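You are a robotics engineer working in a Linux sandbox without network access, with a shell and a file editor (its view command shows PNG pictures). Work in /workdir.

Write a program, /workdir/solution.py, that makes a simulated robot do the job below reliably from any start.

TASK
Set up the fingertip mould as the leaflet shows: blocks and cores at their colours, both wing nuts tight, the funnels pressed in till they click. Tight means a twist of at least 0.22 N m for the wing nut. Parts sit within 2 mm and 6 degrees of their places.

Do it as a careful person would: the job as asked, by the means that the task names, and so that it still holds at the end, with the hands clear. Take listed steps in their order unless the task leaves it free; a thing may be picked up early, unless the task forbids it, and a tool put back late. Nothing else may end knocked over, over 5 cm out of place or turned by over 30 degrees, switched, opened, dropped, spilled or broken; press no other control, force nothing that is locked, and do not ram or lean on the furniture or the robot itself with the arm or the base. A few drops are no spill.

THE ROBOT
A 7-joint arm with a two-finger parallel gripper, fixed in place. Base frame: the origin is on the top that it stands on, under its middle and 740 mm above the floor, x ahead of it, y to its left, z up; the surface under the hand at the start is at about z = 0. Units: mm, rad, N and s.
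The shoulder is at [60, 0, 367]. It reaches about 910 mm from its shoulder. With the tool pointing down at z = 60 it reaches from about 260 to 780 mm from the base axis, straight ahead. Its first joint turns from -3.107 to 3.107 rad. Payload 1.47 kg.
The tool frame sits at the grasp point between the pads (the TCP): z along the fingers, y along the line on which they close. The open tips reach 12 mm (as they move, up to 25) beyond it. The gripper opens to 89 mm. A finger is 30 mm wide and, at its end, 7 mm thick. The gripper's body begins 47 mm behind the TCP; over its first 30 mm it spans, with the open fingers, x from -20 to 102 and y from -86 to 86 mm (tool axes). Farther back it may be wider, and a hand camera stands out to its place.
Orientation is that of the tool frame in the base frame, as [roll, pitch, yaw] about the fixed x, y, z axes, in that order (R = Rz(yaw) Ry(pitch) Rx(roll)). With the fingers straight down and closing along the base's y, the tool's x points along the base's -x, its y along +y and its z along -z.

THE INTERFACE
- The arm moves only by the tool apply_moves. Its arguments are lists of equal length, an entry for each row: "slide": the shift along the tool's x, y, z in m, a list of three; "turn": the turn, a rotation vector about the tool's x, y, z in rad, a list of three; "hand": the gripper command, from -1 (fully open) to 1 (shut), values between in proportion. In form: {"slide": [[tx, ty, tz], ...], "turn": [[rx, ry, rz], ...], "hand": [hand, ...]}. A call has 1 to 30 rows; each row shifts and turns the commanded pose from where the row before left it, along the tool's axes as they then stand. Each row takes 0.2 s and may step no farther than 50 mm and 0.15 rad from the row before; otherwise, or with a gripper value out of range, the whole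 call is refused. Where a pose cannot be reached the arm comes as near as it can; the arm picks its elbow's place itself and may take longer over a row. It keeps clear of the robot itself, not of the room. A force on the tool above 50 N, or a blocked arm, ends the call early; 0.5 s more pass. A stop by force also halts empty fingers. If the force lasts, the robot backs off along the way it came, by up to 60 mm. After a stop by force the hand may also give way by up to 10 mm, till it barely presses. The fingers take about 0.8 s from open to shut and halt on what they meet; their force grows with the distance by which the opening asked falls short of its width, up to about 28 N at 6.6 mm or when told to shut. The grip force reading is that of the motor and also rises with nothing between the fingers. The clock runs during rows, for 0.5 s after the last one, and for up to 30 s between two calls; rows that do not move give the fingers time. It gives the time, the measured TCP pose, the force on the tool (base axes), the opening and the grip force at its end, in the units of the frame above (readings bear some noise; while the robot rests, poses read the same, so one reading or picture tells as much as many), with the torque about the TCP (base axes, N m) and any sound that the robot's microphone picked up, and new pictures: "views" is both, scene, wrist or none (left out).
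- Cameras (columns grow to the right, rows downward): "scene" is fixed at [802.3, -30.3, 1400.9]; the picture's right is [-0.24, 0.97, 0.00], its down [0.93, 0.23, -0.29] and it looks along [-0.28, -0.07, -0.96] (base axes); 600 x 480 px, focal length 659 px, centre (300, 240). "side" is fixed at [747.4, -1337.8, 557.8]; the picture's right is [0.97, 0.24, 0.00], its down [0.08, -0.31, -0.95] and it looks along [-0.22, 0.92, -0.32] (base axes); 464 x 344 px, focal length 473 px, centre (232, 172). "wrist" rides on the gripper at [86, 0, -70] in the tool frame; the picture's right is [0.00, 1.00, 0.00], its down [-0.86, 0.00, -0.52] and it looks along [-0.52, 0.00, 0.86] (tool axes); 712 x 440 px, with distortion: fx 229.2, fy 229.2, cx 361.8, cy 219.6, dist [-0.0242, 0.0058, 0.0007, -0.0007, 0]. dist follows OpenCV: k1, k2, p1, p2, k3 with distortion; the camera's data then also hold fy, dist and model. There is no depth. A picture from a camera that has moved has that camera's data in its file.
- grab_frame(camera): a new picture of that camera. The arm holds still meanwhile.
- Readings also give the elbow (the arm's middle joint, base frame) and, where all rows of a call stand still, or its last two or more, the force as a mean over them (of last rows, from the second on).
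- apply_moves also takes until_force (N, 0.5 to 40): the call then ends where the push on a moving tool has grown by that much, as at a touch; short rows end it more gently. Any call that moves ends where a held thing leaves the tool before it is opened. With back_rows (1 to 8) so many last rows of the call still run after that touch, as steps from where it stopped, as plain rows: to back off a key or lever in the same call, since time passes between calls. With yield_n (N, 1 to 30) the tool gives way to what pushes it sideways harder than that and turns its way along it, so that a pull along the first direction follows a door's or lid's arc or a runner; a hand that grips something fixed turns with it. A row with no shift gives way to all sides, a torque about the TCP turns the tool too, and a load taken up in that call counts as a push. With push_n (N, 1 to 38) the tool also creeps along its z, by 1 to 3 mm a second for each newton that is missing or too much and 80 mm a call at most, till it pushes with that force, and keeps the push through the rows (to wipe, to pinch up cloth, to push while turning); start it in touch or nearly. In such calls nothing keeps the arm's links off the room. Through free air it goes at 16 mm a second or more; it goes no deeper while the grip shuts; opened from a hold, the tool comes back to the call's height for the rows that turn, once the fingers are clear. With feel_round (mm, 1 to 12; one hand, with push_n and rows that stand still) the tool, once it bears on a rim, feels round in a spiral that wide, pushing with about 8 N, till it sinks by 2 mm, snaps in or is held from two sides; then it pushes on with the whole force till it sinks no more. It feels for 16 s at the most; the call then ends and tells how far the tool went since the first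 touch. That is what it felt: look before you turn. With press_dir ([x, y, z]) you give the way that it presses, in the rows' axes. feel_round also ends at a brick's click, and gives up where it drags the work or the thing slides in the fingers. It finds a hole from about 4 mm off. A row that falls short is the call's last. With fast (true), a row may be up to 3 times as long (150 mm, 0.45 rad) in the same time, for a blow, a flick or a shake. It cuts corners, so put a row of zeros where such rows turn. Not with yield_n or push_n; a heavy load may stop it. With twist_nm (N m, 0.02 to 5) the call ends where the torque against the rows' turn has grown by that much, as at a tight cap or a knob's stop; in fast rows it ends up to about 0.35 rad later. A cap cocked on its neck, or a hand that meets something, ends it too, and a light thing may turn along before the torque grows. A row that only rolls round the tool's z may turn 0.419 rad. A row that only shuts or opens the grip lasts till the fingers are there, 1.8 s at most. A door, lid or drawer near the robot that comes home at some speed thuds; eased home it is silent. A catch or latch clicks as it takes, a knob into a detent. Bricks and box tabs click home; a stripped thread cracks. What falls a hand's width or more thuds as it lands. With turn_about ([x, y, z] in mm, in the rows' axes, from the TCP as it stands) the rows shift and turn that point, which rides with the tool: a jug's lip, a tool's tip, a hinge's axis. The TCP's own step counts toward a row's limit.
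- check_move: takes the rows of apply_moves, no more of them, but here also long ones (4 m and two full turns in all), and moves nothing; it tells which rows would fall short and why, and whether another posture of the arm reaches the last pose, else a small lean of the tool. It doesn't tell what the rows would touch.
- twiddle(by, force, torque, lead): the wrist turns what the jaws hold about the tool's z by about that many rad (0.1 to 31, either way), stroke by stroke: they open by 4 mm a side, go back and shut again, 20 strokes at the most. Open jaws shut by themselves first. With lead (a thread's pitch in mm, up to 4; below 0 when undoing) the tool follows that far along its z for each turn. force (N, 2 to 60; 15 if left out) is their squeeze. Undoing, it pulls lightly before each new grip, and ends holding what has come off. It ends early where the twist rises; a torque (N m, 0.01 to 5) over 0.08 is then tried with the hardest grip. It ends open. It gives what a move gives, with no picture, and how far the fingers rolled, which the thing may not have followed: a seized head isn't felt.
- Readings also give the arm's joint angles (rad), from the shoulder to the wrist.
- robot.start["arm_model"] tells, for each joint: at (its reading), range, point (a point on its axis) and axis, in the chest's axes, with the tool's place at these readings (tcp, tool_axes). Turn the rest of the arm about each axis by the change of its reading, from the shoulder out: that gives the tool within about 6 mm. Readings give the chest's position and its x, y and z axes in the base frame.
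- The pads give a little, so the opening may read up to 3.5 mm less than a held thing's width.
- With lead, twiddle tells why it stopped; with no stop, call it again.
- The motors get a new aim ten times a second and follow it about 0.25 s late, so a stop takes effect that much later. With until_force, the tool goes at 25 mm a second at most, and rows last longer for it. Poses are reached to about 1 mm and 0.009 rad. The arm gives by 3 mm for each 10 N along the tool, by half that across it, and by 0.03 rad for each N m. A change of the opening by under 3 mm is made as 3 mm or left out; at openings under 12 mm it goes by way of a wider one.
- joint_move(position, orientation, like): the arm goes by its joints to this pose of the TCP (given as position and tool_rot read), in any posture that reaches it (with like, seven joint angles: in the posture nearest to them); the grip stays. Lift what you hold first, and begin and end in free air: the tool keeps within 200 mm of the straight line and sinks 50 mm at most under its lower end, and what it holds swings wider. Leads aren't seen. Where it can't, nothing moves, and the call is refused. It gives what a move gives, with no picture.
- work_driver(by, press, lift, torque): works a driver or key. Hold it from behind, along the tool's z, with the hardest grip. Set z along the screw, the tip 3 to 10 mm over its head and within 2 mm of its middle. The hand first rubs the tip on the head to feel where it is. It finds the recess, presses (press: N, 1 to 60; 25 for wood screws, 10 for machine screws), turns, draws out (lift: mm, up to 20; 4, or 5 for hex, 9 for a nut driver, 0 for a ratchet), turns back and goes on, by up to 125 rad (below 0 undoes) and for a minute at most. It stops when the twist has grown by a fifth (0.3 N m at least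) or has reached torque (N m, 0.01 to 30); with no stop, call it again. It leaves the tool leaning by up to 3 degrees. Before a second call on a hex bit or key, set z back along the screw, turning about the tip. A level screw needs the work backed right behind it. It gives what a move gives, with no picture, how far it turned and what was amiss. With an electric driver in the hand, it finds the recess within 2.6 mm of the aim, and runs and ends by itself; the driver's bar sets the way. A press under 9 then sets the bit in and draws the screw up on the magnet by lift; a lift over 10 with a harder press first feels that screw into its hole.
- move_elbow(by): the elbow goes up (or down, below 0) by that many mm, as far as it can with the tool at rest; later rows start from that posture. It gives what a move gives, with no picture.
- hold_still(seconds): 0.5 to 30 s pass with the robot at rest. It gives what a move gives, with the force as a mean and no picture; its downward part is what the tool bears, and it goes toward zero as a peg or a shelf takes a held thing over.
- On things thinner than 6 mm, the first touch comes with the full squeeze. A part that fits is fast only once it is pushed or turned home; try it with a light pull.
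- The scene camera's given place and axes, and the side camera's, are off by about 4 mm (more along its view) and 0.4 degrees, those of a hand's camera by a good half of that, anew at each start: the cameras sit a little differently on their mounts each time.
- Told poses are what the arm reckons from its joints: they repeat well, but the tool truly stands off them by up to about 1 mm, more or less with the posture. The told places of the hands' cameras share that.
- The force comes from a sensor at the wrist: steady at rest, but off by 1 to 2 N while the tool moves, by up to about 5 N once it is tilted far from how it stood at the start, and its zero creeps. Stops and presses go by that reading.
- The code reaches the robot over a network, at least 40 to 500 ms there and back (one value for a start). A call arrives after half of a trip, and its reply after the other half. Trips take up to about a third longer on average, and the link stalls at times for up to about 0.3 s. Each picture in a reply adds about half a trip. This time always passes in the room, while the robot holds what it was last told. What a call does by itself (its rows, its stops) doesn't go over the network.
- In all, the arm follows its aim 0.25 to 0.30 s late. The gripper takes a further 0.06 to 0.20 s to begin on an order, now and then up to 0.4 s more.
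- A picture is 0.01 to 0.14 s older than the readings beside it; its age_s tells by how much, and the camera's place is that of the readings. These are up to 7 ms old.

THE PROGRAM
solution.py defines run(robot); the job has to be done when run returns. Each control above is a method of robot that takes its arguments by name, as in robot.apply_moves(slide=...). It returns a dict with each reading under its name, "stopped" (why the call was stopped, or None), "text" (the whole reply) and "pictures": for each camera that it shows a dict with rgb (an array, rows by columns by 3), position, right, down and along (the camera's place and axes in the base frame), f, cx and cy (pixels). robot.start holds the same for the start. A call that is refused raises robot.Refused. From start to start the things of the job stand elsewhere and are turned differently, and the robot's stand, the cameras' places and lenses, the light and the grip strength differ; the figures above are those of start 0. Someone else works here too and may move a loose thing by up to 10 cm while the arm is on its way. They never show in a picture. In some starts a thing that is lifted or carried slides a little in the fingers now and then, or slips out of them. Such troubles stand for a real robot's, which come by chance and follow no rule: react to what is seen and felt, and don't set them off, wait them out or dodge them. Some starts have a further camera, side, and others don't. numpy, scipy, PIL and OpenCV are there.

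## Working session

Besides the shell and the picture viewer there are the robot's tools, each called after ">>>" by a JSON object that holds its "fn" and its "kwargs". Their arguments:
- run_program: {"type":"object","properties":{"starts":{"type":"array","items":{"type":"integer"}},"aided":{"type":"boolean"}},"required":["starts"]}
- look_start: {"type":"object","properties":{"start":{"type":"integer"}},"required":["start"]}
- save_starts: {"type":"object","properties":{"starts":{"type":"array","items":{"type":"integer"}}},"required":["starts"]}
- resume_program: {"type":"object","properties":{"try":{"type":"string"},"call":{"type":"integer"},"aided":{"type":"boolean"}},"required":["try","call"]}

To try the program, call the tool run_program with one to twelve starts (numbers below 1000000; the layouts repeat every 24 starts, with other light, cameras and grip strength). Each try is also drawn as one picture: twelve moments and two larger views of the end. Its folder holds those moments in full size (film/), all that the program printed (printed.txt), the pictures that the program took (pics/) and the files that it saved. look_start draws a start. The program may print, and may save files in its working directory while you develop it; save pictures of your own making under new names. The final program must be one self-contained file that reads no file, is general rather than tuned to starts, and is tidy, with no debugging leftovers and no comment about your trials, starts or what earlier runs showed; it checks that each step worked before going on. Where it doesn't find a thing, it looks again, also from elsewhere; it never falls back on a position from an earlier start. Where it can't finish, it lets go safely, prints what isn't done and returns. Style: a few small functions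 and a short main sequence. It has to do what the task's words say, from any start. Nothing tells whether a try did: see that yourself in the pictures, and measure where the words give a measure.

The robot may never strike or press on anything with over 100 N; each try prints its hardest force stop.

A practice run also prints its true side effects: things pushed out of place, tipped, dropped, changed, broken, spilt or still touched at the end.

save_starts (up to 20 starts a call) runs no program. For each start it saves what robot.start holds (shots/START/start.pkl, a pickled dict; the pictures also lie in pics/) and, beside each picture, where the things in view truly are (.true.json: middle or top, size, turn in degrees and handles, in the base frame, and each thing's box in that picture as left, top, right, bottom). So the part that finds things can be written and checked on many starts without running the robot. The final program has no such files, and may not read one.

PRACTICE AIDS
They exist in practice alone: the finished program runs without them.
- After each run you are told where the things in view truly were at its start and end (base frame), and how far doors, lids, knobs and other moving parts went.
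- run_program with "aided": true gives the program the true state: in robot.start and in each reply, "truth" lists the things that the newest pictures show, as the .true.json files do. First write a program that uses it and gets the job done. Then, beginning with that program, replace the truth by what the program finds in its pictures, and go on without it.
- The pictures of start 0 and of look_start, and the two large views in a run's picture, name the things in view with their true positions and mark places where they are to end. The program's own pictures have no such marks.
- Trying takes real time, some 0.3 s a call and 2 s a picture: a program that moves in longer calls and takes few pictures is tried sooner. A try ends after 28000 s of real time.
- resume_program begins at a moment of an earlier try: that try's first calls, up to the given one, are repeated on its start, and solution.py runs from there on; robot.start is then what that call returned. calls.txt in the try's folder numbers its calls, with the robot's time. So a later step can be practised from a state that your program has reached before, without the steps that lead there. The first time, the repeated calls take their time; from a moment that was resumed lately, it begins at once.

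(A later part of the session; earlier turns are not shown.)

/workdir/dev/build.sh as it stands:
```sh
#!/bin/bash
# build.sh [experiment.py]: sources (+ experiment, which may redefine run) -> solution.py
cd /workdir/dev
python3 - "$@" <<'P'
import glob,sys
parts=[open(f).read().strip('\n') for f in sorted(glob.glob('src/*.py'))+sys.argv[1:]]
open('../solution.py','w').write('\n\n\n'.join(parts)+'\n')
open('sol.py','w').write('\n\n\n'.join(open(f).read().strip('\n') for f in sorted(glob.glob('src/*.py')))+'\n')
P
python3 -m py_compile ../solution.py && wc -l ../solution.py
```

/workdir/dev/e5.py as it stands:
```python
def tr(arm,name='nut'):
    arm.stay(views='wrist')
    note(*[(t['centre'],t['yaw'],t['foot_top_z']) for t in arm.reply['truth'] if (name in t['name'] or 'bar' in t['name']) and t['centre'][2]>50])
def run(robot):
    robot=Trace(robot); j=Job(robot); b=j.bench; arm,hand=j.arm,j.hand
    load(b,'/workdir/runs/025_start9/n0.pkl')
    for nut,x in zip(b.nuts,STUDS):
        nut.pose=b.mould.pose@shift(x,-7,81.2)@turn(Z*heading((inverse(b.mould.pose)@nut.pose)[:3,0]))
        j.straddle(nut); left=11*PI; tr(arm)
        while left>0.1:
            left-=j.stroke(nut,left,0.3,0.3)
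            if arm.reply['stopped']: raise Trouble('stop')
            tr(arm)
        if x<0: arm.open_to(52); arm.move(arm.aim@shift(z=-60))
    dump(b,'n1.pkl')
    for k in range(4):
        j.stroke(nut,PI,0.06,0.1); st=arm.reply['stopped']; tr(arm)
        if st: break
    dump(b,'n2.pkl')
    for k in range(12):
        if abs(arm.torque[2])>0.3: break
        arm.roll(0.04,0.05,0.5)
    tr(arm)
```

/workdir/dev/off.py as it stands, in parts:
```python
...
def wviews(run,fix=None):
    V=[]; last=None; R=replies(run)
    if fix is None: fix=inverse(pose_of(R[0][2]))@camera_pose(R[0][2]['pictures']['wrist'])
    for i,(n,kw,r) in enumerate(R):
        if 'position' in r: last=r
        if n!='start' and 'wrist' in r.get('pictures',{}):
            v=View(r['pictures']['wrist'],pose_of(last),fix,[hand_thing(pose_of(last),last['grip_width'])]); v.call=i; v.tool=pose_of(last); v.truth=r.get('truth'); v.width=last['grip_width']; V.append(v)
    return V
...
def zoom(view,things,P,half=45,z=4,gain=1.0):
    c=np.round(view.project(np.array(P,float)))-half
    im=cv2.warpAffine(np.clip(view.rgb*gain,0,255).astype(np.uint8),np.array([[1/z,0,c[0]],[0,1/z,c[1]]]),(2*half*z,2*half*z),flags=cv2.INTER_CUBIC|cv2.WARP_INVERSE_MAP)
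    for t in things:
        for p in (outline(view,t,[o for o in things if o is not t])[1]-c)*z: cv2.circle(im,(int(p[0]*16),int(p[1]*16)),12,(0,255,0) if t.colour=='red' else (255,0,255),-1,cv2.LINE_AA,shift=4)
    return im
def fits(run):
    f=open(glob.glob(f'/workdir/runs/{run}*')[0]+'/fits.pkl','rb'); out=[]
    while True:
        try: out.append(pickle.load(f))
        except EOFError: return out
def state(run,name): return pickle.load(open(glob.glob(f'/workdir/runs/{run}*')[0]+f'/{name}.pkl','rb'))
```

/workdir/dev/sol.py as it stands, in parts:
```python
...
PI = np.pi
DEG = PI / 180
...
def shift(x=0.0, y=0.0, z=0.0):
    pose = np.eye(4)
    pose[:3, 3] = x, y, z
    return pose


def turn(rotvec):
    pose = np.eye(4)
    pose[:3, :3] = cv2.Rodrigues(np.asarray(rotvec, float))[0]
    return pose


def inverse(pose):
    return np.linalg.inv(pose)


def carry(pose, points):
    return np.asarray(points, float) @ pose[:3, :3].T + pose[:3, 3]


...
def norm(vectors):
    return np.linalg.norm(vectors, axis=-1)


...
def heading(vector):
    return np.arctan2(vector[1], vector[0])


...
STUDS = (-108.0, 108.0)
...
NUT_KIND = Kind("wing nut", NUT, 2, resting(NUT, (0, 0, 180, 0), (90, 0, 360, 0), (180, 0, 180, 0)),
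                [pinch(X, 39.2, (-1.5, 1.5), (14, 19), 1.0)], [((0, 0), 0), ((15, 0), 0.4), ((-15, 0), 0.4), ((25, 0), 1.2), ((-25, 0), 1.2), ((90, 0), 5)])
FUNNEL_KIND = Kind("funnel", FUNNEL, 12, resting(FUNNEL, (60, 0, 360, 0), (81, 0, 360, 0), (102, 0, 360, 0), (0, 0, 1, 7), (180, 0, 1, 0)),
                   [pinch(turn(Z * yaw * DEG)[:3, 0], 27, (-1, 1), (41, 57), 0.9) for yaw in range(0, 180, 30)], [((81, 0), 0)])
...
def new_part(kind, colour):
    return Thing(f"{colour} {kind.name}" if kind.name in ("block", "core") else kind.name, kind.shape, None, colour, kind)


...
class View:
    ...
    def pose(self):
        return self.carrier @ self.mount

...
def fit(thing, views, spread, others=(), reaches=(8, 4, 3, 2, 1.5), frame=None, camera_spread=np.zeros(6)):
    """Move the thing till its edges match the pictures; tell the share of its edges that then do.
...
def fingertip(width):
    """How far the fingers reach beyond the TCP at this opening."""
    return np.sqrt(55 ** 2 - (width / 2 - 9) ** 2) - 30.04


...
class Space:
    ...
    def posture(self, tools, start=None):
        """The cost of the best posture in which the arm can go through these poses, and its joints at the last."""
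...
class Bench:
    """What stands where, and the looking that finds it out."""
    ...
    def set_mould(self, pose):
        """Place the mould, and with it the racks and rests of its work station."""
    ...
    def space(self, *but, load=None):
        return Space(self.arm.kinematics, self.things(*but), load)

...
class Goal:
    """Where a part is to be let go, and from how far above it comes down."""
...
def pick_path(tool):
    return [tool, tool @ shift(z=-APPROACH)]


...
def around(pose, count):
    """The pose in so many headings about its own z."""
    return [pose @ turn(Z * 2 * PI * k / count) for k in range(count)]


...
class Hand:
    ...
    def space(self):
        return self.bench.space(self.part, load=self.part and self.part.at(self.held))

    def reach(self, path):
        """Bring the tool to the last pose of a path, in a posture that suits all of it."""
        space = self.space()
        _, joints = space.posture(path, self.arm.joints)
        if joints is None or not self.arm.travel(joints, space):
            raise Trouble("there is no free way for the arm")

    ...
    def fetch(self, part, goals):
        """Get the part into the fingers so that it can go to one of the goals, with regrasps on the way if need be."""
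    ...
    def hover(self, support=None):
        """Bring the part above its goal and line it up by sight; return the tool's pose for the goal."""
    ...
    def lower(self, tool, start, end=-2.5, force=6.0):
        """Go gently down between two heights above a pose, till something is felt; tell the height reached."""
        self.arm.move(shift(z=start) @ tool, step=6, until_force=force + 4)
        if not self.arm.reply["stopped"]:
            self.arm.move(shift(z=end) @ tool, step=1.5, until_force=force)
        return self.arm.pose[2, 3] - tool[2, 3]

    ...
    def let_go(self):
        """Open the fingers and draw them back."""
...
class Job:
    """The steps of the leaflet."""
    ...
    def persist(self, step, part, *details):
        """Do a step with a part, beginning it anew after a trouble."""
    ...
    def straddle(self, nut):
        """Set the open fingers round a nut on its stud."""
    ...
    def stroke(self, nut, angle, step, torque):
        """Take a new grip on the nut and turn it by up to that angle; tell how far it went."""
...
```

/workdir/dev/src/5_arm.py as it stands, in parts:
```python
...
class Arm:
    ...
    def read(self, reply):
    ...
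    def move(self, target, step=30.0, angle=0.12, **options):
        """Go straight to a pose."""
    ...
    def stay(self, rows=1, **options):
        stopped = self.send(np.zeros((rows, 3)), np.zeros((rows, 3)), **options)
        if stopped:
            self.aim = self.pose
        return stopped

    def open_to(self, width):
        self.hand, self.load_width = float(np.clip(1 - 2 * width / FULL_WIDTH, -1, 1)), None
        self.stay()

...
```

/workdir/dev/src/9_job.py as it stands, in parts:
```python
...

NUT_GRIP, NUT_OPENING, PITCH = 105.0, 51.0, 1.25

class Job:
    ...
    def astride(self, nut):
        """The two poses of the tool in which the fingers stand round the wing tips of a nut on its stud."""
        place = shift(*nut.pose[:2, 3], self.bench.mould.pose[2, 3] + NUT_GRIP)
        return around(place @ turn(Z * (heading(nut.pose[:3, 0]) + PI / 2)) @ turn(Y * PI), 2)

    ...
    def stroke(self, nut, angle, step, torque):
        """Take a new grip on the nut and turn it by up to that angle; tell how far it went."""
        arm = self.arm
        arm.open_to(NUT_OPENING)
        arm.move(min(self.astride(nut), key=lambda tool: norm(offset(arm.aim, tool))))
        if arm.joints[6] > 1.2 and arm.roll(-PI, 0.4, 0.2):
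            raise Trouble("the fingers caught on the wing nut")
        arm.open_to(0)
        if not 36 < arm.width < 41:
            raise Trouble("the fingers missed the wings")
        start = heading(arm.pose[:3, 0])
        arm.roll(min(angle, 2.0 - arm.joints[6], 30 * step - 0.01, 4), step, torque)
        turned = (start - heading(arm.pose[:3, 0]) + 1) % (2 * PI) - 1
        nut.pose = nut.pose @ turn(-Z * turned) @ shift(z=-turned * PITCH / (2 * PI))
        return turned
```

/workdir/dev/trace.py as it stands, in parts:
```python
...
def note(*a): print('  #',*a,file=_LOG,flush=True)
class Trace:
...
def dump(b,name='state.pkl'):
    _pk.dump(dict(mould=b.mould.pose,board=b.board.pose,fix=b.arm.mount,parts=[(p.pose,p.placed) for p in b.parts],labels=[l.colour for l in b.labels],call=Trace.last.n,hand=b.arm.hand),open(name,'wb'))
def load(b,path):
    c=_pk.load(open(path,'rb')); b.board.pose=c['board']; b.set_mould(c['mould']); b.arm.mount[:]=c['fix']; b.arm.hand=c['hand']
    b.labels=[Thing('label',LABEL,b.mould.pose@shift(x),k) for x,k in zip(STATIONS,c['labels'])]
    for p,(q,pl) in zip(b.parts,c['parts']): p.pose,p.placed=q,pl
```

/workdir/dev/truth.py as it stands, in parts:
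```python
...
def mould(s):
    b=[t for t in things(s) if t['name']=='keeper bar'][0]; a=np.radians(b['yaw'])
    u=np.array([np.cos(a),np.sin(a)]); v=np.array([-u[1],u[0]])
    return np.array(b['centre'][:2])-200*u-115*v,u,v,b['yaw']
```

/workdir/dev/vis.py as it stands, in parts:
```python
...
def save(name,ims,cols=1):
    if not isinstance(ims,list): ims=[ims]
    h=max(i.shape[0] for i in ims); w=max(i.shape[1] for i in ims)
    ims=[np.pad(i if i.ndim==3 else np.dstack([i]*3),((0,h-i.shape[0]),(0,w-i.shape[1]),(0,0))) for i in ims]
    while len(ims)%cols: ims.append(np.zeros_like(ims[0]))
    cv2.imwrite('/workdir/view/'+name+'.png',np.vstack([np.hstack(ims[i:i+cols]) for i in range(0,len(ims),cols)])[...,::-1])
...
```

View /workdir/view/a.png

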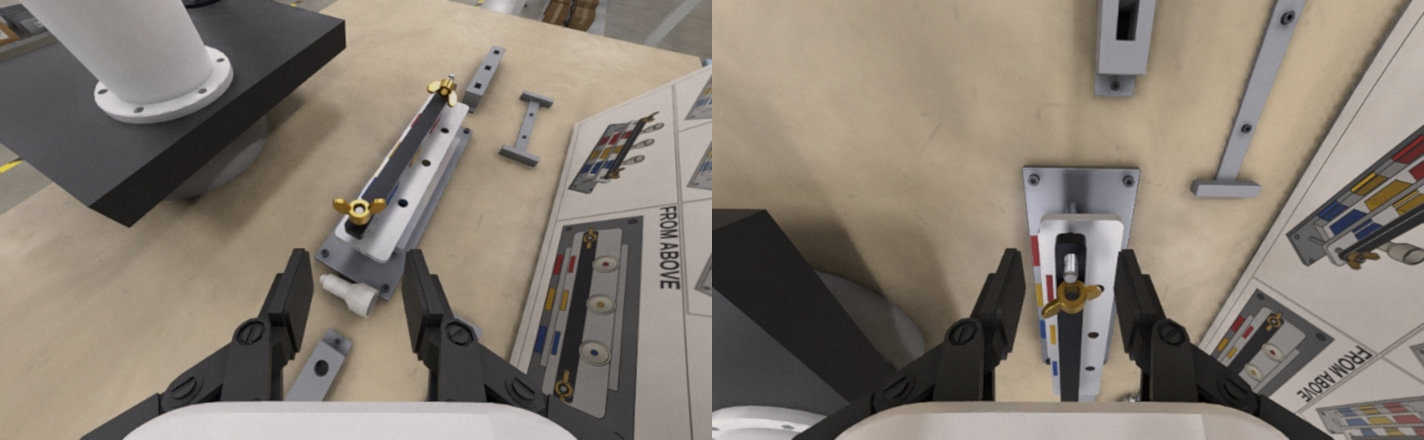

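```bash
cd /workdir/dev
python3 - <<'P'
p='/workdir/dev/e5.py'; s=open(p).read()
s=s.replace("""    load(b,'/workdir/runs/025_start9/n0.pkl')
""","""    load(b,'/workdir/runs/021_start9/s8.pkl')
    b.bar.pose=b.mould.pose@shift(0,-7,64)
    for nut,x in zip(b.nuts,STUDS):
        note('=====',nut.name); j.persist(j.seat,nut,b.mould,shift(x,-7,81),7); tr(arm)
    dump(b,'n0.pkl')
""")
open(p,'w').write(s)
P
./build.sh trace.py e5.py
```

```text
1487 ../solution.py
```

>>> {"fn": "resume_program", "kwargs": {"try": "021_start9", "call": 243, "aided": true}}

```text
start 9: the program ran to its end; ended at 999 s after 264 calls; force stops 0; side effects: ft nut2 is still touched; picture: runs/027_start9/film.png
truly, at the start (base frame, mm): cavity block middle [191.0, 327.0, 18.0], turned -118.0 degrees; finger core middle [288.0, 269.0, 21.0], turned -107.0 degrees; cavity block middle [266.0, 388.0, 18.0], turned -95.0 degrees; finger core middle [386.0, 439.0, 21.0], turned -110.0 degrees; cavity block middle [171.0, 159.0, 18.0], turned -52.0 degrees; finger core middle [355.0, 352.0, 21.0], turned 105.0 degrees; core plate middle [425.0, 280.0, 16.0], turned -90.0 degrees; keeper bar middle [425.0, -120.0, 17.0], turned -90.0 degrees; wing nut middle [216.0, -133.0, 9.0], turned -46.0 degrees; wing nut middle [277.0, -342.0, 9.0], turned -11.0 degrees; pouring funnel middle [314.0, -73.0, 11.0], turned 90.0 degrees; pouring funnel middle [396.0, -193.0, 11.0], turned -8.0 degrees; pouring funnel middle [296.0, -285.0, 12.0], turned -80.0 degrees; leaflet middle [575.0, 110.0, 133.0], turned -93.0 degrees
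truly, at the end (base frame, mm): cavity block middle [310.0, 141.0, 26.0], turned 90.0 degrees; finger core middle [303.0, 139.0, 43.0], turned -90.0 degrees; cavity block middle [310.0, 80.0, 26.0], turned 90.0 degrees; finger core middle [303.0, 79.0, 43.0], turned -90.0 degrees; cavity block middle [310.0, 20.0, 26.0], turned -90.0 degrees; finger core middle [304.0, 19.0, 43.0], turned 91.0 degrees; core plate middle [310.0, 80.0, 48.0], turned -90.0 degrees; keeper bar middle [303.0, 80.0, 69.0], turned -90.0 degrees; wing nut middle [303.0, 188.0, 85.0], turned -179.0 degrees; wing nut middle [303.0, -28.0, 85.0], turned -101.0 degrees; pouring funnel middle [314.0, -73.0, 11.0], turned 90.0 degrees; pouring funnel middle [396.0, -193.0, 11.0], turned -8.0 degrees; pouring funnel middle [296.0, -285.0, 12.0], turned -80.0 degrees; leaflet middle [575.0, 110.0, 133.0], turned -93.0 degrees
```

```bash
cd /workdir/runs; cat 027_start9/printed.txt; grep -c . 027_start9/calls.log; tail -36 027_start9/calls.log | cut -c1-215 
```

```text
331
234 apply n=1 d=[0.0,0.0,0.0] h=1.0 -> [302.9,-28.0,103.6] [1.4,0.9,-3.7] [-0.15,-0.07,-0.02] 39.1 ['mean force: [1.44, 0.75, -3.39]']
  # ([303.0, 80.0, 69.0], -90.0, [64.0, 74.0]) ([303.0, 188.0, 85.0], -179.0, [75.0, 96.0]) ([303.0, -28.0, 85.0], 164.0, [75.0, 96.0])
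235 apply n=1 d=[0.0,0.0,0.0] h=-0.15 -> [302.7,-27.7,102.5] [-0.2,0.9,0.3] [-0.13,-0.02,0.01] 51.3 ['mean force: [-0.41, 0.89, 0.22]']
236 apply n=1 d=[0.0,0.0,0.0] h=-0.15 -> [302.9,-27.7,102.7] [-0.5,0.6,0.2] [-0.09,-0.06,0.0] 51.3 ['mean force: [-0.37, 0.89, 0.18]']
237 apply twist_nm=0.2 n=8 d=[0.0,0.0,0.0] h=-0.15 t=[0.0,0.0,-3.14] -> [302.6,-27.8,105.0] [0.0,1.1,0.5] [-0.16,0.01,0.0] 51.3 
238 apply n=1 d=[0.0,0.0,0.0] h=1.0 -> [302.9,-27.9,104.4] [-0.3,0.8,0.4] [-0.11,-0.08,0.0] 39.1 ['mean force: [-0.03, 0.8, 0.43]']
239 apply twist_nm=0.3 n=7 d=[0.0,0.0,0.0] h=1.0 t=[0.0,0.0,1.8] -> [302.8,-27.8,104.1] [-0.3,1.0,0.2] [-0.06,-0.06,0.01] 39.1 
240 apply n=1 d=[0.0,0.0,0.0] h=1.0 -> [302.8,-27.8,104.1] [-0.4,1.3,0.3] [-0.14,-0.07,-0.03] 39.1 ['mean force: [-0.37, 1.12, 0.5]']
  # ([303.0, 80.0, 69.0], -90.0, [64.0, 74.0]) ([303.0, 188.0, 85.0], -179.0, [75.0, 96.0]) ([303.0, -28.0, 85.0], 60.0, [74.0, 96.0])
241 apply n=1 d=[0.0,0.0,0.0] h=-0.15 -> [302.8,-27.8,104.0] [-0.5,0.9,0.3] [-0.13,-0.08,0.01] 51.3 ['mean force: [-0.4, 0.83, 0.39]']
242 apply n=1 d=[0.0,0.0,0.0] h=-0.15 t=[0.0,0.0,0.01] -> [302.8,-27.8,104.1] [-0.4,0.9,0.5] [-0.13,-0.05,0.01] 51.3 
243 apply n=1 d=[0.0,0.0,0.0] h=1.0 -> [302.8,-27.8,104.1] [-0.2,1.1,0.4] [-0.12,-0.09,0.0] 39.1 ['mean force: [-0.36, 0.81, 0.66]']
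244 apply twist_nm=0.1 n=26 d=[0.0,0.0,0.0] h=1.0 t=[0.0,0.0,1.51] -> [303.1,-27.7,103.5] [-0.2,1.4,0.0] [-0.15,-0.04,0.02] 39.1 
245 apply n=1 d=[0.0,0.0,0.0] h=1.0 -> [303.1,-27.7,103.5] [-0.4,1.2,0.2] [-0.18,-0.08,0.0] 39.1 ['mean force: [-0.4, 1.19, 0.24]']
  # ([303.0, 80.0, 69.0], -90.0, [64.0, 74.0]) ([303.0, 188.0, 85.0], -179.0, [75.0, 96.0]) ([303.0, -28.0, 85.0], -26.0, [74.0, 96.0])
246 apply n=1 d=[0.0,0.0,0.0] h=-0.15 -> [303.1,-27.8,104.6] [-0.4,0.8,-0.3] [-0.12,-0.06,0.01] 51.3 ['mean force: [-0.37, 1.08, -0.08]']
247 apply n=1 d=[0.0,0.0,0.0] h=-0.15 -> [303.1,-27.8,104.6] [-0.4,1.0,-0.2] [-0.14,-0.05,0.01] 51.3 
248 apply twist_nm=0.2 n=8 d=[0.0,0.0,0.0] h=-0.15 t=[0.0,0.0,-3.14] -> [302.9,-28.0,104.0] [-0.1,1.0,0.4] [-0.15,-0.03,0.02] 51.3 
249 apply n=1 d=[0.0,0.0,0.0] h=1.0 -> [302.8,-27.9,104.2] [0.0,1.3,0.2] [-0.18,-0.08,-0.02] 39.1 ['mean force: [-0.31, 1.03, 0.61]']
250 apply twist_nm=0.1 n=30 d=[0.0,0.0,0.0] h=1.0 t=[0.0,0.0,1.79] -> [302.7,-27.9,104.0] [-0.4,1.0,0.3] [-0.15,-0.07,-0.06] 39.1 ['stopped in row 15: the torque grew by the amount asked; the commanded pose is now t
251 apply n=1 d=[0.0,0.0,0.0] h=1.0 -> [302.7,-27.9,104.0] [-0.4,1.0,0.2] [-0.14,-0.06,-0.03] 39.1 ['mean force: [-0.46, 0.97, 0.52]']
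  # ([303.0, 80.0, 69.0], -90.0, [64.0, 75.0]) ([303.0, 188.0, 85.0], -179.0, [75.0, 96.0]) ([303.0, -28.0, 85.0], -74.0, [74.0, 96.0])
252 apply twist_nm=0.5 n=1 d=[0.0,0.0,0.0] h=1.0 t=[0.0,0.0,0.04] -> [302.7,-27.9,104.0] [-0.5,0.8,0.3] [-0.16,-0.07,0.1] 39.1 
253 apply twist_nm=0.5 n=1 d=[0.0,0.0,0.0] h=1.0 t=[0.0,0.0,0.04] -> [302.7,-27.9,104.0] [-0.5,1.2,1.1] [-0.16,-0.05,0.14] 39.1 
254 apply twist_nm=0.5 n=1 d=[0.0,0.0,0.0] h=1.0 t=[0.0,0.0,0.04] -> [302.7,-27.9,104.0] [-0.6,1.1,0.6] [-0.17,-0.07,0.16] 39.1 
255 apply twist_nm=0.5 n=1 d=[0.0,0.0,0.0] h=1.0 t=[0.0,0.0,0.04] -> [302.7,-27.9,104.0] [-0.2,0.7,0.3] [-0.14,-0.1,0.16] 39.1 
256 apply twist_nm=0.5 n=1 d=[0.0,0.0,0.0] h=1.0 t=[0.0,0.0,0.04] -> [302.7,-27.9,104.0] [-0.4,0.3,0.3] [-0.1,-0.11,0.18] 39.1 
257 apply twist_nm=0.5 n=1 d=[0.0,0.0,0.0] h=1.0 t=[0.0,0.0,0.04] -> [302.7,-27.9,104.0] [-0.7,0.8,0.7] [-0.12,-0.1,0.22] 39.1 
258 apply twist_nm=0.5 n=1 d=[0.0,0.0,0.0] h=1.0 t=[0.0,0.0,0.04] -> [302.7,-27.9,104.0] [-0.2,0.8,0.2] [-0.11,-0.12,0.22] 39.1 
259 apply twist_nm=0.5 n=1 d=[0.0,0.0,0.0] h=1.0 t=[0.0,0.0,0.04] -> [302.7,-27.9,104.0] [-0.2,0.7,0.4] [-0.13,-0.1,0.24] 39.1 
260 apply twist_nm=0.5 n=1 d=[0.0,0.0,0.0] h=1.0 t=[0.0,0.0,0.04] -> [302.7,-27.9,104.0] [0.5,0.4,0.2] [-0.12,-0.02,0.24] 39.1 
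261 apply twist_nm=0.5 n=1 d=[0.0,0.0,0.0] h=1.0 t=[0.0,0.0,0.04] -> [302.7,-27.9,104.0] [0.0,1.1,0.3] [-0.16,-0.08,0.25] 39.1 
262 apply twist_nm=0.5 n=1 d=[0.0,0.0,0.0] h=1.0 t=[0.0,0.0,0.04] -> [302.7,-27.9,104.0] [-0.5,0.5,0.4] [-0.31,-0.06,0.3] 39.1 
263 apply twist_nm=0.5 n=1 d=[0.0,0.0,0.0] h=1.0 t=[0.0,0.0,0.04] -> [302.7,-27.9,103.9] [-0.6,0.3,0.7] [-0.14,-0.09,0.34] 39.1 
264 apply n=1 d=[0.0,0.0,0.0] h=1.0 -> [302.7,-27.9,103.9] [-0.3,1.2,0.5] [-0.14,-0.13,0.12] 39.1 ['mean force: [-0.42, 0.87, 0.57]']
  # ([303.0, 80.0, 69.0], -90.0, [64.0, 75.0]) ([303.0, 188.0, 85.0], -179.0, [75.0, 96.0]) ([303.0, -28.0, 85.0], -101.0, [74.0, 95.0])
```

```bash
cd /workdir/dev; cat > t5.py <<'P'
from off import *
run='027_start9'; c=state(run,'n0'); V=wviews(run,c['fix']); M=c['mould']
b=Bench(None); b.set_mould(M)
for p,(q,pl) in zip(b.parts,c['parts']): p.pose=q
ims=[]
for v in V:
    if v.call<c['call']: continue
    t=min([t for t in v.truth if 'nut' in t['name']],key=lambda t:norm(np.array(t['centre'])-v.tool[:3,3]))
    x=STUDS[int(carry(inverse(M),t['centre'])[0]>0)]
    out=[]
    for z0 in (75,80):
        n=new_part(NUT_KIND,'yellow'); n.pose=shift(*carry(M,[x,-7,z0]))@turn(Z*t['yaw']*DEG)
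        q=fit(n,[v],[.2,.2,4,.002,.002,.03],[b.mould]); out+=[round(q,2),(inverse(M)@n.pose)[:3,3].round(1)]
    print(v.call,t['foot_top_z'],*out)
    ims.append(zoom(v,[n],n.middle,50,3))
vis.save('a',ims[::4],4)
P
python3 t5.py
```

```text
94 [81.0, 103.0] 0.86 [108.   -6.9  80.7] 0.86 [108.   -7.   80.6]
98 [81.0, 103.0] 0.74 [-108.1   -6.8   81.8] 0.74 [-108.1   -6.8   81.9]
103 [81.0, 103.0] 0.76 [-108.    -6.8   80.6] 0.76 [-108.    -6.8   80.6]
109 [80.0, 102.0] 0.8 [-108.    -7.    80.1] 0.8 [-108.    -7.    80.1]
115 [80.0, 101.0] 0.77 [-108.    -6.9   79.6] 0.78 [-108.    -6.9   79.6]
121 [79.0, 101.0] 0.8 [-108.    -7.    78.7] 0.8 [-108.    -7.    78.7]
127 [78.0, 100.0] 0.77 [-108.    -7.    78.1] 0.78 [-108.    -7.    78.2]
133 [78.0, 99.0] 0.76 [-108.    -7.    77.7] 0.76 [-108.    -7.    77.7]
139 [77.0, 99.0] 0.77 [-108.    -7.    77.4] 0.78 [-108.    -7.    77.4]
145 [77.0, 98.0] 0.79 [-108.    -7.1   75.9] 0.78 [-107.9   -7.1   75.9]
151 [76.0, 98.0] 0.84 [-108.    -6.8   75.8] 0.84 [-108.    -6.8   75.8]
157 [75.0, 97.0] 0.76 [-108.    -7.    75.3] 0.76 [-108.    -7.    75.3]
163 [75.0, 96.0] 0.75 [-108.    -7.    74.3] 0.74 [-108.    -7.    74.3]
169 [75.0, 96.0] 0.66 [-108.    -6.9   74.7] 0.67 [-108.    -6.9   74.7]
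175 [81.0, 103.0] 0.81 [108.   -7.   81.1] 0.82 [108.   -7.   81.1]
180 [80.0, 102.0] 0.72 [108.   -6.9  80. ] 0.75 [108.   -6.9  80. ]
186 [80.0, 101.0] 0.75 [108.1  -6.9  79.4] 0.72 [108.1  -6.9  79.4]
192 [79.0, 101.0] 0.77 [108.1  -6.9  79. ] 0.76 [108.1  -6.9  79. ]
198 [78.0, 100.0] 0.8 [108.1  -6.9  78.4] 0.8 [108.1  -6.9  78.4]
204 [78.0, 99.0] 0.73 [108.1  -6.9  77.6] 0.72 [108.1  -6.9  77.6]
210 [77.0, 99.0] 0.75 [108.1  -6.8  77.2] 0.75 [108.1  -6.8  77.2]
216 [77.0, 98.0] 0.77 [108.   -6.9  76.4] 0.78 [108.   -6.9  76.4]
222 [76.0, 98.0] 0.75 [108.   -6.9  75.9] 0.72 [108.   -6.9  75.9]
228 [75.0, 97.0] 0.74 [108.1  -6.9  74.8] 0.74 [108.1  -6.9  74.9]
234 [75.0, 96.0] 0.67 [108.   -6.9  74.4] 0.67 [108.   -6.9  74.4]
240 [74.0, 96.0] 0.77 [107.9  -6.9  73.9] 0.77 [107.9  -6.9  73.9]
245 [74.0, 96.0] 0.72 [108.   -6.9  73.8] 0.71 [108.   -6.9  73.8]
251 [74.0, 96.0] 0.73 [108.1  -6.9  73.6] 0.72 [108.1  -6.9  73.6]
264 [74.0, 95.0] 0.73 [108.1  -7.   73.5] 0.73 [108.1  -7.   73.6]
```

View /workdir/view/a.png

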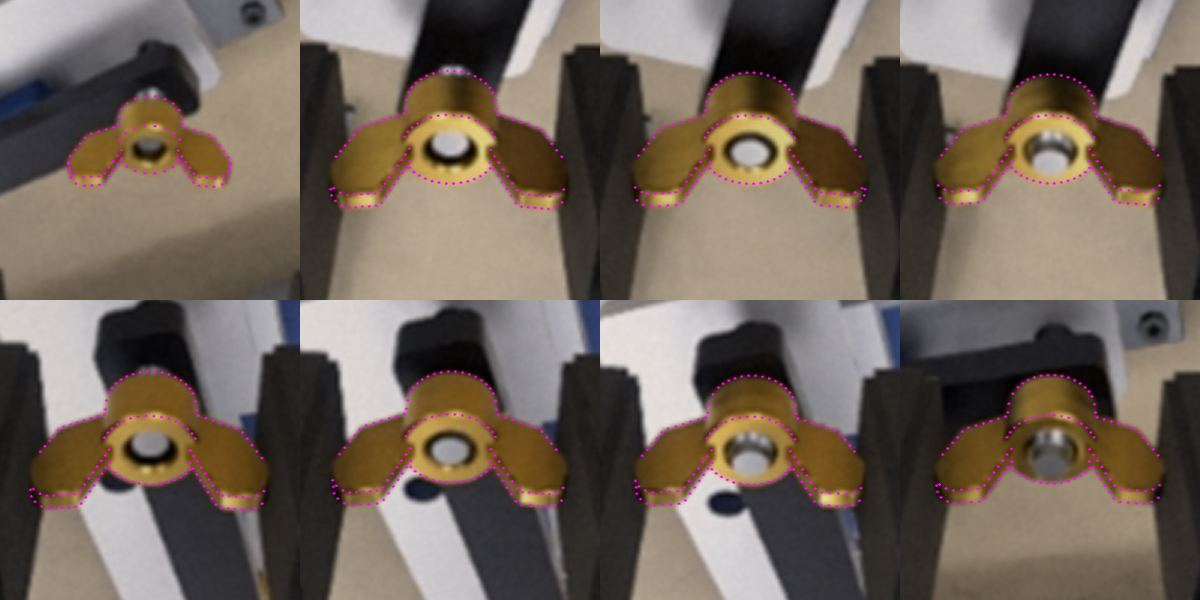

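```bash
cd /workdir/dev; cat > e5.py <<'P'
def tr(arm,name='nut'):
    arm.stay(views='wrist')
    note(*[(t['centre'],t['yaw'],t['tilt'],t['foot_top_z']) for t in arm.reply['truth'] if (name in t['name'] or 'bar' in t['name']) and t['centre'][2]>50])
def run(robot):
    robot=Trace(robot); j=Job(robot); b=j.bench; arm,hand=j.arm,j.hand
    load(b,'/workdir/runs/021_start9/s8.pkl')
    b.bar.pose=b.mould.pose@shift(0,-7,64)
    for nut,x in zip(b.nuts,STUDS):
        note('=====',nut.name); j.persist(j.seat,nut,b.mould,shift(x,-7,81),7); tr(arm)
        nut.pose=b.mould.pose@shift(x,-7,81.2)@turn(Z*heading((inverse(b.mould.pose)@nut.pose)[:3,0]))
    def leave(): arm.open_to(51); arm.move(arm.aim@shift(z=-60))
    for nut in b.nuts:
        j.straddle(nut); left=11.4*PI
        while left>0.1:
            left-=j.stroke(nut,left,0.3,0.3)
            if arm.reply['stopped']: break
        tr(arm)
        if nut is b.nuts[0]: leave()
    def tighten(nut,t):
        for k in range(6):
            a=j.stroke(nut,PI,0.06,t); note('turned',a)
            if arm.reply['stopped']: break
        tr(arm)
    A,B=b.nuts
    tighten(B,0.15); leave(); j.straddle(A); tighten(A,0.32); tighten(A,0.32); leave(); j.straddle(B); tighten(B,0.32); tighten(B,0.32); leave()
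    dump(b,'n3.pkl')
    f=b.funnels[0]; note('===== funnel')
    hand.fetch(f,[Goal(p,23) for p in around(b.mould.pose@shift(0,14,45),12)])
    tool=hand.hover(b.plate); arm.move(shift(z=14)@tool); h=hand.lower(tool,10,0,6); note('height',h); tr(arm,'funnel')
    hand.let_go(); tr(arm,'funnel')
    dump(b,'f0.pkl')
    arm.open_to(0)
    tools=around(b.mould.pose@shift(0,14,102+fingertip(0))@turn(Y*PI),4)
    tool=min(tools,key=lambda t:hand.space().posture(pick_path(t),arm.joints)[0]); hand.reach(pick_path(tool))
    arm.move(shift(z=12)@tool); arm.move(shift(z=-3)@tool,step=1.5,until_force=3); tr(arm,'funnel')
    for k in range(14):
        arm.move(arm.aim@shift(z=1))
        if abs(arm.force[2])>38: break
    tr(arm,'funnel'); arm.move(arm.aim@shift(z=-60)); tr(arm,'funnel')
    j.straddle(B)
    for t in (0.4,0.5,0.6,0.7,0.8,1.0,1.2): tighten(B,t)
    leave(); j.straddle(A); tighten(A,0.25)
P
./build.sh trace.py e5.py
```

```text
1502 ../solution.py
```

>>> {"fn": "resume_program", "kwargs": {"try": "021_start9", "call": 243, "aided": true}}

```text
start 9: the program crashed; ended at 988 s after 253 calls; force stops 0; side effects: ft nut2 is still touched; picture: runs/028_start9/film.png
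truly, at the start (base frame, mm): cavity block middle [191.0, 327.0, 18.0], turned -118.0 degrees; finger core middle [288.0, 269.0, 21.0], turned -107.0 degrees; cavity block middle [266.0, 388.0, 18.0], turned -95.0 degrees; finger core middle [386.0, 439.0, 21.0], turned -110.0 degrees; cavity block middle [171.0, 159.0, 18.0], turned -52.0 degrees; finger core middle [355.0, 352.0, 21.0], turned 105.0 degrees; core plate middle [425.0, 280.0, 16.0], turned -90.0 degrees; keeper bar middle [425.0, -120.0, 17.0], turned -90.0 degrees; wing nut middle [216.0, -133.0, 9.0], turned -46.0 degrees; wing nut middle [277.0, -342.0, 9.0], turned -11.0 degrees; pouring funnel middle [314.0, -73.0, 11.0], turned 90.0 degrees; pouring funnel middle [396.0, -193.0, 11.0], turned -8.0 degrees; pouring funnel middle [296.0, -285.0, 12.0], turned -80.0 degrees; leaflet middle [575.0, 110.0, 133.0], turned -93.0 degrees
truly, at the end (base frame, mm): cavity block middle [310.0, 141.0, 26.0], turned 90.0 degrees; finger core middle [303.0, 139.0, 43.0], turned -90.0 degrees; cavity block middle [310.0, 80.0, 26.0], turned 90.0 degrees; finger core middle [303.0, 79.0, 43.0], turned -90.0 degrees; cavity block middle [310.0, 20.0, 26.0], turned -90.0 degrees; finger core middle [304.0, 19.0, 43.0], turned 91.0 degrees; core plate middle [310.0, 80.0, 48.0], turned -90.0 degrees; keeper bar middle [303.0, 80.0, 69.0], turned -90.0 degrees; wing nut middle [303.0, 188.0, 85.0], turned 161.0 degrees; wing nut middle [303.0, -28.0, 85.0], turned -87.0 degrees; pouring funnel middle [314.0, -73.0, 11.0], turned 90.0 degrees; pouring funnel middle [396.0, -193.0, 11.0], turned -8.0 degrees; pouring funnel middle [296.0, -285.0, 12.0], turned -80.0 degrees; leaflet middle [575.0, 110.0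, 133.0], turned -93.0 degrees
Traceback (most recent call last):
  File "solution.py", line 1485, in run
    tighten(B,0.15); leave(); j.straddle(A); tighten(A,0.32); tighten(A,0.32); leave(); j.straddle(B); tighten(B,0.32); tighten(B,0.32); leave()
                                                                                                                        ~~~~~~~^^^^^^^^
  File "solution.py", line 1481, in tighten
    a=j.stroke(nut,PI,0.06,t); note('turned',a)
  File "solution.py", line 1403, in stroke
    raise Trouble("the fingers missed the wings")
<run_path>.Trouble: the fingers missed the wings
```

```bash
cd /workdir/runs; cat 028_start9/printed.txt; grep -c . 028_start9/calls.log; awk '/turned/{f=1} f' 028_start9/calls.log | grep -v "joint  ->\|h=-0.15" | sed 's/the commanded pose.*//; s/d=.0.0,0.0,0.0.//; s/.mean force[^]]*\]//' | cut -c1-200 | head -120
```

```text
Traceback (most recent call last):
  File "solution.py", line 1485, in run
    tighten(B,0.15); leave(); j.straddle(A); tighten(A,0.32); tighten(A,0.32); leave(); j.straddle(B); tighten(B,0.32); tighten(B,0.32); leave()
                                                                                                                        ~~~~~~~^^^^^^^^
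  File "solution.py", line 1481, in tighten
    a=j.stroke(nut,PI,0.06,t); note('turned',a)
  File "solution.py", line 1403, in stroke
    raise Trouble("the fingers missed the wings")
<run_path>.Trouble: the fingers missed the wings
296
  # turned 0.948
215 apply n=1  h=1.0 -> [302.9,-27.7,103.9] [-0.6,0.4,0.1] [-0.12,-0.07,-0.02] 39.1 [']
  # ([303.0, 80.0, 69.0], -90.0, 0, [64.0, 74.0]) ([303.0, 188.0, 85.0], -71.0, 0, [74.0, 96.0]) ([303.0, -28.0, 85.0], -96.0, 0, [74.0, 96.0])
223 apply n=1  h=1.0 -> [303.0,188.3,104.3] [-0.5,1.1,0.2] [-0.14,-0.06,0.03] 39.1 [']
224 apply twist_nm=0.32 n=28  h=1.0 t=[0.0,0.0,1.67] -> [302.9,188.2,103.9] [0.4,1.2,0.3] [-0.11,-0.18,0.14] 39.1 
  # turned 1.665
228 apply n=1  h=1.0 -> [302.9,188.3,103.9] [0.2,1.0,0.1] [-0.06,-0.26,0.03] 39.1 [']
229 apply twist_nm=0.32 n=30  h=1.0 t=[0.0,0.0,1.79] -> [303.0,188.3,103.8] [-1.1,1.4,0.2] [-0.17,-0.12,-0.23] 39.1 ['stopped in row 10: the torque grew by the amount asked; 
  # turned 0.546
230 apply n=1  h=1.0 -> [303.0,188.3,103.8] [-0.6,0.9,0.3] [-0.01,-0.05,-0.13] 39.1 [']
  # ([303.0, 80.0, 69.0], -90.0, 0, [64.0, 74.0]) ([303.0, 188.0, 85.0], 162.0, 0, [74.0, 96.0]) ([303.0, -28.0, 85.0], -96.0, 0, [74.0, 96.0])
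233 apply n=1  h=1.0 -> [302.8,188.1,104.9] [-1.1,0.7,1.3] [0.0,0.17,0.03] 39.1 [']
234 apply twist_nm=0.32 n=30  h=1.0 t=[0.0,0.0,1.79] -> [302.8,188.1,104.9] [-0.8,1.2,0.5] [-0.16,-0.11,-0.26] 39.1 ['stopped in row 3: the torque grew by the amount asked; 
  # turned 0.03699999999999992
235 apply n=1  h=1.0 -> [302.8,188.1,104.9] [-0.6,0.6,0.6] [-0.04,0.03,-0.17] 39.1 [']
  # ([303.0, 80.0, 69.0], -90.0, 0, [64.0, 74.0]) ([303.0, 188.0, 85.0], 161.0, 0, [74.0, 96.0]) ([303.0, -28.0, 85.0], -96.0, 0, [74.0, 96.0])
243 apply n=1  h=1.0 -> [302.6,-27.8,104.3] [-1.0,0.2,0.8] [0.22,-0.03,0.09] 39.1 [']
244 apply twist_nm=0.32 n=30  h=1.0 t=[0.0,0.0,1.77] -> [302.6,-27.8,104.1] [-0.4,1.9,0.1] [-0.25,-0.11,-0.29] 39.1 ['stopped in row 2: the torque grew by the amount asked; 
  # turned 0.015000000000000124
245 apply n=1  h=1.0 -> [302.7,-27.8,104.1] [-0.1,1.4,0.2] [-0.34,-0.03,-0.17] 39.1 [']
  # ([303.0, 80.0, 69.0], -90.0, 0, [64.0, 74.0]) ([303.0, 188.0, 85.0], 161.0, 0, [74.0, 96.0]) ([303.0, -28.0, 85.0], -96.0, 0, [74.0, 96.0])
248 apply n=1  h=1.0 -> [302.7,-27.8,104.1] [-0.7,0.0,0.4] [0.19,-0.09,0.14] 39.1 [']
249 apply twist_nm=0.32 n=30  h=1.0 t=[0.0,0.0,1.77] -> [303.0,-27.6,104.7] [-0.4,0.2,0.4] [-0.2,-0.07,0.37] 16.0 
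  # turned 1.758
253 apply n=1  h=1.0 -> [302.8,-28.2,104.2] [-1.7,1.7,1.0] [-0.33,0.02,-0.01] 16.0 [']
```

```bash
cd /workdir/dev
python3 - <<'P'
p='src/9_job.py'; s=open(p).read()
s=s.replace("105.0, 51.0","103.0, 51.0").replace("(heading(nut.pose[:3, 0]) + PI / 2)","heading(nut.pose[:3, 0])").replace("36 < arm.width < 41","13 < arm.width < 24").replace("missed the wings","missed the nut")
s=s.replace("stand round the wing tips of a nut on its stud","stand beside the wings of a nut on its stud")
open(p,'w').write(s)
P
./build.sh trace.py e5.py
```

```text
1502 ../solution.py
```

>>> {"fn": "resume_program", "kwargs": {"try": "021_start9", "call": 243, "aided": true}}

```text
start 9: the program crashed; ended at 995 s after 264 calls; force stops 0; side effects: none; picture: runs/029_start9/film.png
truly, at the start (base frame, mm): cavity block middle [191.0, 327.0, 18.0], turned -118.0 degrees; finger core middle [288.0, 269.0, 21.0], turned -107.0 degrees; cavity block middle [266.0, 388.0, 18.0], turned -95.0 degrees; finger core middle [386.0, 439.0, 21.0], turned -110.0 degrees; cavity block middle [171.0, 159.0, 18.0], turned -52.0 degrees; finger core middle [355.0, 352.0, 21.0], turned 105.0 degrees; core plate middle [425.0, 280.0, 16.0], turned -90.0 degrees; keeper bar middle [425.0, -120.0, 17.0], turned -90.0 degrees; wing nut middle [216.0, -133.0, 9.0], turned -46.0 degrees; wing nut middle [277.0, -342.0, 9.0], turned -11.0 degrees; pouring funnel middle [314.0, -73.0, 11.0], turned 90.0 degrees; pouring funnel middle [396.0, -193.0, 11.0], turned -8.0 degrees; pouring funnel middle [296.0, -285.0, 12.0], turned -80.0 degrees; leaflet middle [575.0, 110.0, 133.0], turned -93.0 degrees
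truly, at the end (base frame, mm): cavity block middle [310.0, 141.0, 26.0], turned 90.0 degrees; finger core middle [303.0, 139.0, 43.0], turned -90.0 degrees; cavity block middle [310.0, 80.0, 26.0], turned 90.0 degrees; finger core middle [303.0, 79.0, 43.0], turned -90.0 degrees; cavity block middle [310.0, 20.0, 26.0], turned -90.0 degrees; finger core middle [304.0, 19.0, 43.0], turned 91.0 degrees; core plate middle [310.0, 80.0, 48.0], turned -90.0 degrees; keeper bar middle [303.0, 80.0, 69.0], turned -90.0 degrees; wing nut middle [303.0, 188.0, 85.0], turned 154.0 degrees; wing nut middle [303.0, -28.0, 85.0], turned -101.0 degrees; pouring funnel middle [314.0, -73.0, 11.0], turned 90.0 degrees; pouring funnel middle [396.0, -193.0, 11.0], turned -8.0 degrees; pouring funnel middle [289.0, -323.0, 11.0], turned 124.0 degrees
Traceback (most recent call last):
  File "solution.py", line 1488, in run
    hand.fetch(f,[Goal(p,23) for p in around(b.mould.pose@shift(0,14,45),12)])
    ~~~~~~~~~~^^^^^^^^^^^^^^^^^^^^^^^^^^^^^^^^^^^^^^^^^^^^^^^^^^^^^^^^^^^^^^^^
  File "solution.py", line 1244, in fetch
    self.pick(part)
    ~~~~~~~~~^^^^^^
  File "solution.py", line 1271, in pick
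    if arm.move(pose, step=10, until_force=20):
       ~~~~~~~~^^^^^^^^^^^^^^^^^^^^^^^^^^^^^^^
  File "solution.py", line 791, in move
    if self.send(*np.stack(rows[i:i + 30], 1), **options):
       ~~~~~~~~~^^^^^^^^^^^^^^^^^^^^^^^^^^^^^^^^^^^^^^^^^
  File "solution.py", line 781, in send
    return self.read(self.robot.apply_moves(slide=(slides / 1000).tolist(), turn=turns.tolist(),
           ~~~~~~~~~^^^^^^^^^^^^^^^^^^^^^^^^^^^^^^^^^^^^^^^^^^^^^^^^^^^^^^^^^^^^^^^^^^^^^^^^^^^^
  File "solution.py", line 775, in read
    raise Trouble("the part slipped out of the fingers")
<run_path>.Trouble: the part slipped out of the fingers
```

```bash
cd /workdir/runs; cat 029_start9/printed.txt; grep -c . 029_start9/calls.log; awk '/turned/{f=1} f' 029_start9/calls.log | grep -v "joint  ->\|h=-0.15" | sed 's/the commanded pose.*//; s/d=.0.0,0.0,0.0.//; s/.mean force[^]]*\]//; s/^  # (.303.0, 80.0, 69.0., -90.0, 0, /  # /; s/stopped in row/stop/; s/the force on the tool changed by as much as was asked//; s/the torque grew by the amount asked//' | cut -c1-200 | head -130
```

```text
Traceback (most recent call last):
  File "solution.py", line 1488, in run
    hand.fetch(f,[Goal(p,23) for p in around(b.mould.pose@shift(0,14,45),12)])
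    ~~~~~~~~~~^^^^^^^^^^^^^^^^^^^^^^^^^^^^^^^^^^^^^^^^^^^^^^^^^^^^^^^^^^^^^^^^
  File "solution.py", line 1244, in fetch
    self.pick(part)
    ~~~~~~~~~^^^^^^
  File "solution.py", line 1271, in pick
    if arm.move(pose, step=10, until_force=20):
       ~~~~~~~~^^^^^^^^^^^^^^^^^^^^^^^^^^^^^^^
  File "solution.py", line 791, in move
    if self.send(*np.stack(rows[i:i + 30], 1), **options):
       ~~~~~~~~~^^^^^^^^^^^^^^^^^^^^^^^^^^^^^^^^^^^^^^^^^
  File "solution.py", line 781, in send
    return self.read(self.robot.apply_moves(slide=(slides / 1000).tolist(), turn=turns.tolist(),
           ~~~~~~~~~^^^^^^^^^^^^^^^^^^^^^^^^^^^^^^^^^^^^^^^^^^^^^^^^^^^^^^^^^^^^^^^^^^^^^^^^^^^^
  File "solution.py", line 775, in read
    raise Trouble("the part slipped out of the fingers")
<run_path>.Trouble: the part slipped out of the fingers
315
  # turned 1.089
211 apply n=1  h=1.0 -> [303.0,-27.6,102.2] [0.4,1.0,0.1] [-0.07,-0.06,0.0] 16.7 [']
212 apply twist_nm=0.15 n=30  h=1.0 t=[0.0,0.0,1.79] -> [303.1,-27.5,102.2] [-0.7,0.9,0.2] [0.0,-0.14,-0.09] 16.0 ['stop 6: ; 
  # turned 0.2490000000000001
213 apply n=1  h=1.0 -> [303.1,-27.5,102.2] [-0.2,-0.2,0.6] [-0.18,-0.04,0.1] 16.0 [']
  # [64.0, 74.0]) ([303.0, 188.0, 85.0], -72.0, 0, [74.0, 96.0]) ([303.0, -28.0, 85.0], -98.0, 0, [74.0, 96.0])
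221 apply n=1  h=1.0 -> [302.8,188.8,102.3] [0.7,0.8,0.4] [-0.08,-0.1,0.02] 16.7 [']
222 apply twist_nm=0.32 n=30  h=1.0 t=[0.0,0.0,1.79] -> [303.1,188.3,101.9] [-0.6,0.7,0.4] [-0.02,-0.11,0.07] 16.7 
  # turned 1.7850000000000001
225 apply n=1  h=1.0 -> [303.1,188.3,101.9] [-0.9,0.8,-0.3] [-0.04,-0.09,0.03] 16.7 [']
226 apply twist_nm=0.32 n=24  h=1.0 t=[0.0,0.0,1.43] -> [303.2,188.2,101.7] [-0.7,1.1,-0.1] [-0.02,0.01,-0.1] 16.0 ['stop 16: ; 
  # turned 0.8879999999999999
227 apply n=1  h=1.0 -> [303.2,188.2,101.7] [-0.4,1.0,0.5] [-0.1,0.07,0.09] 16.0 [']
  # [64.0, 74.0]) ([303.0, 188.0, 85.0], 156.0, 0, [74.0, 96.0]) ([303.0, -28.0, 85.0], -98.0, 0, [74.0, 96.0])
231 apply n=1  h=1.0 -> [302.7,188.0,102.5] [0.8,1.9,-0.1] [-0.11,-0.14,-0.03] 16.0 [']
232 apply twist_nm=0.32 n=30  h=1.0 t=[0.0,0.0,1.79] -> [302.8,187.8,102.5] [0.2,0.8,0.2] [-0.06,-0.08,-0.25] 16.0 ['stop 2: ; 
  # turned 0.02699999999999969
233 apply n=1  h=1.0 -> [302.8,187.9,102.5] [0.2,-0.1,0.3] [-0.14,-0.11,-0.18] 16.0 [']
  # [64.0, 74.0]) ([303.0, 188.0, 85.0], 154.0, 0, [74.0, 96.0]) ([303.0, -28.0, 85.0], -98.0, 0, [74.0, 96.0])
241 apply n=1  h=1.0 -> [303.0,-27.7,102.6] [0.2,0.5,0.9] [-0.15,0.11,0.01] 16.0 [']
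242 apply twist_nm=0.32 n=30  h=1.0 t=[0.0,0.0,1.79] -> [302.9,-27.9,102.6] [-0.5,0.3,0.8] [-0.05,-0.03,-0.23] 16.0 ['stop 2: ; 
  # turned 0.026999999999999913
243 apply n=1  h=1.0 -> [302.9,-27.9,102.6] [-1.1,-1.3,0.2] [-0.14,-0.14,-0.14] 16.0 [']
  # [64.0, 74.0]) ([303.0, 188.0, 85.0], 154.0, 0, [74.0, 96.0]) ([303.0, -28.0, 85.0], -100.0, 0, [74.0, 96.0])
246 apply n=1  h=1.0 -> [302.9,-27.9,102.5] [-1.3,1.2,0.4] [-0.11,-0.19,-0.09] 16.0 [']
247 apply twist_nm=0.32 n=30  h=1.0 t=[0.0,0.0,1.79] -> [302.9,-27.9,102.5] [-0.5,0.8,0.5] [-0.08,-0.04,-0.16] 16.0 ['stop 3: ; 
  # turned 0.03799999999999981
248 apply n=1  h=1.0 -> [303.0,-27.8,102.5] [0.5,0.6,0.5] [-0.13,0.0,-0.05] 16.0 [']
  # [64.0, 74.0]) ([303.0, 188.0, 85.0], 154.0, 0, [74.0, 96.0]) ([303.0, -28.0, 85.0], -101.0, 0, [74.0, 96.0])
  # ===== funnel
  # locate funnel (array([ 295.86, -284.68,   11.38]), 81)
  # plan funnel 12 cost 2.8 w27 open43.0 rel37.0 lean 59,-22 tcp[ 0.   11.58 61.28] 1.7s
255 apply n=1  h=0.03 -> [296.1,-321.6,125.4] [-0.3,1.0,0.1] [-0.15,-0.04,0.01] 43.2 [']
259 apply n=1  h=0.03 -> [214.9,-293.1,59.5] [-0.2,1.3,0.4] [-0.17,0.09,-0.14] 43.2 [']
  # fit funnel 0.67 [-0.11  0.08  0.23] [ 0.07 -0.59  0.06]
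260 apply n=1 d=[-0.1,0.0,19.9] h=0.03 -> [231.1,-291.2,48.3] [-0.4,1.7,0.3] [-0.2,0.08,-0.19] 43.2 
261 apply until_force=6 n=5 d=[0.0,0.0,40.0] h=0.03 -> [265.0,-287.2,27.7] [-0.5,1.4,0.6] [-0.18,0.11,-0.16] 43.2 
262 apply n=1  h=1.0 -> [265.1,-286.9,27.9] [-0.4,1.6,0.9] [-0.16,0.11,-0.15] 26.9 [']
263 apply n=1  h=1.0 -> [265.1,-286.9,27.9] [-0.4,1.7,0.7] [-0.17,0.1,-0.16] 26.9 [']
  # fit funnel 0.46 [ 1.    0.25 -0.07] [-0.28  1.5   0.08]
  # fit funnel 0.49 [ 1.27  0.25 -0.36] [-0.56  2.07  0.18]
264 apply until_force=20 n=5 d=[38.4,0.0,-23.5] h=1.0 -> [265.6,-286.9,71.4] [-0.3,1.6,0.6] [-0.18,0.12,-0.18] 0.0 ['stop 5: the held thing left the tool; 
```

```bash
cd /workdir/dev; cat > t5.py <<'P'
from off import *
run='029_start9'; c=state(run,'n3'); V=wviews(run,c['fix']); F=fits(run)
ims=[]
for v in V[-2:]:
    f=[f for f in F if f[0]==v.call][0]; n=new_part(FUNNEL_KIND,'cream'); n.pose=f[3]
    ims+=[zoom(v,[],n.middle,70,3),zoom(v,[n],n.middle,70,3)]
    print([(t['centre'],t['tilt']) for t in v.truth if 'funnel' in t['name']])
vis.save('a',ims,4)
P
python3 t5.py
```

```text
[([314.0, -73.0, 11.0], 81), ([396.0, -193.0, 11.0], 81), ([296.0, -285.0, 12.0], 84)]
[([314.0, -73.0, 11.0], 81), ([396.0, -193.0, 11.0], 81), ([296.0, -284.0, 12.0], 84)]
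```

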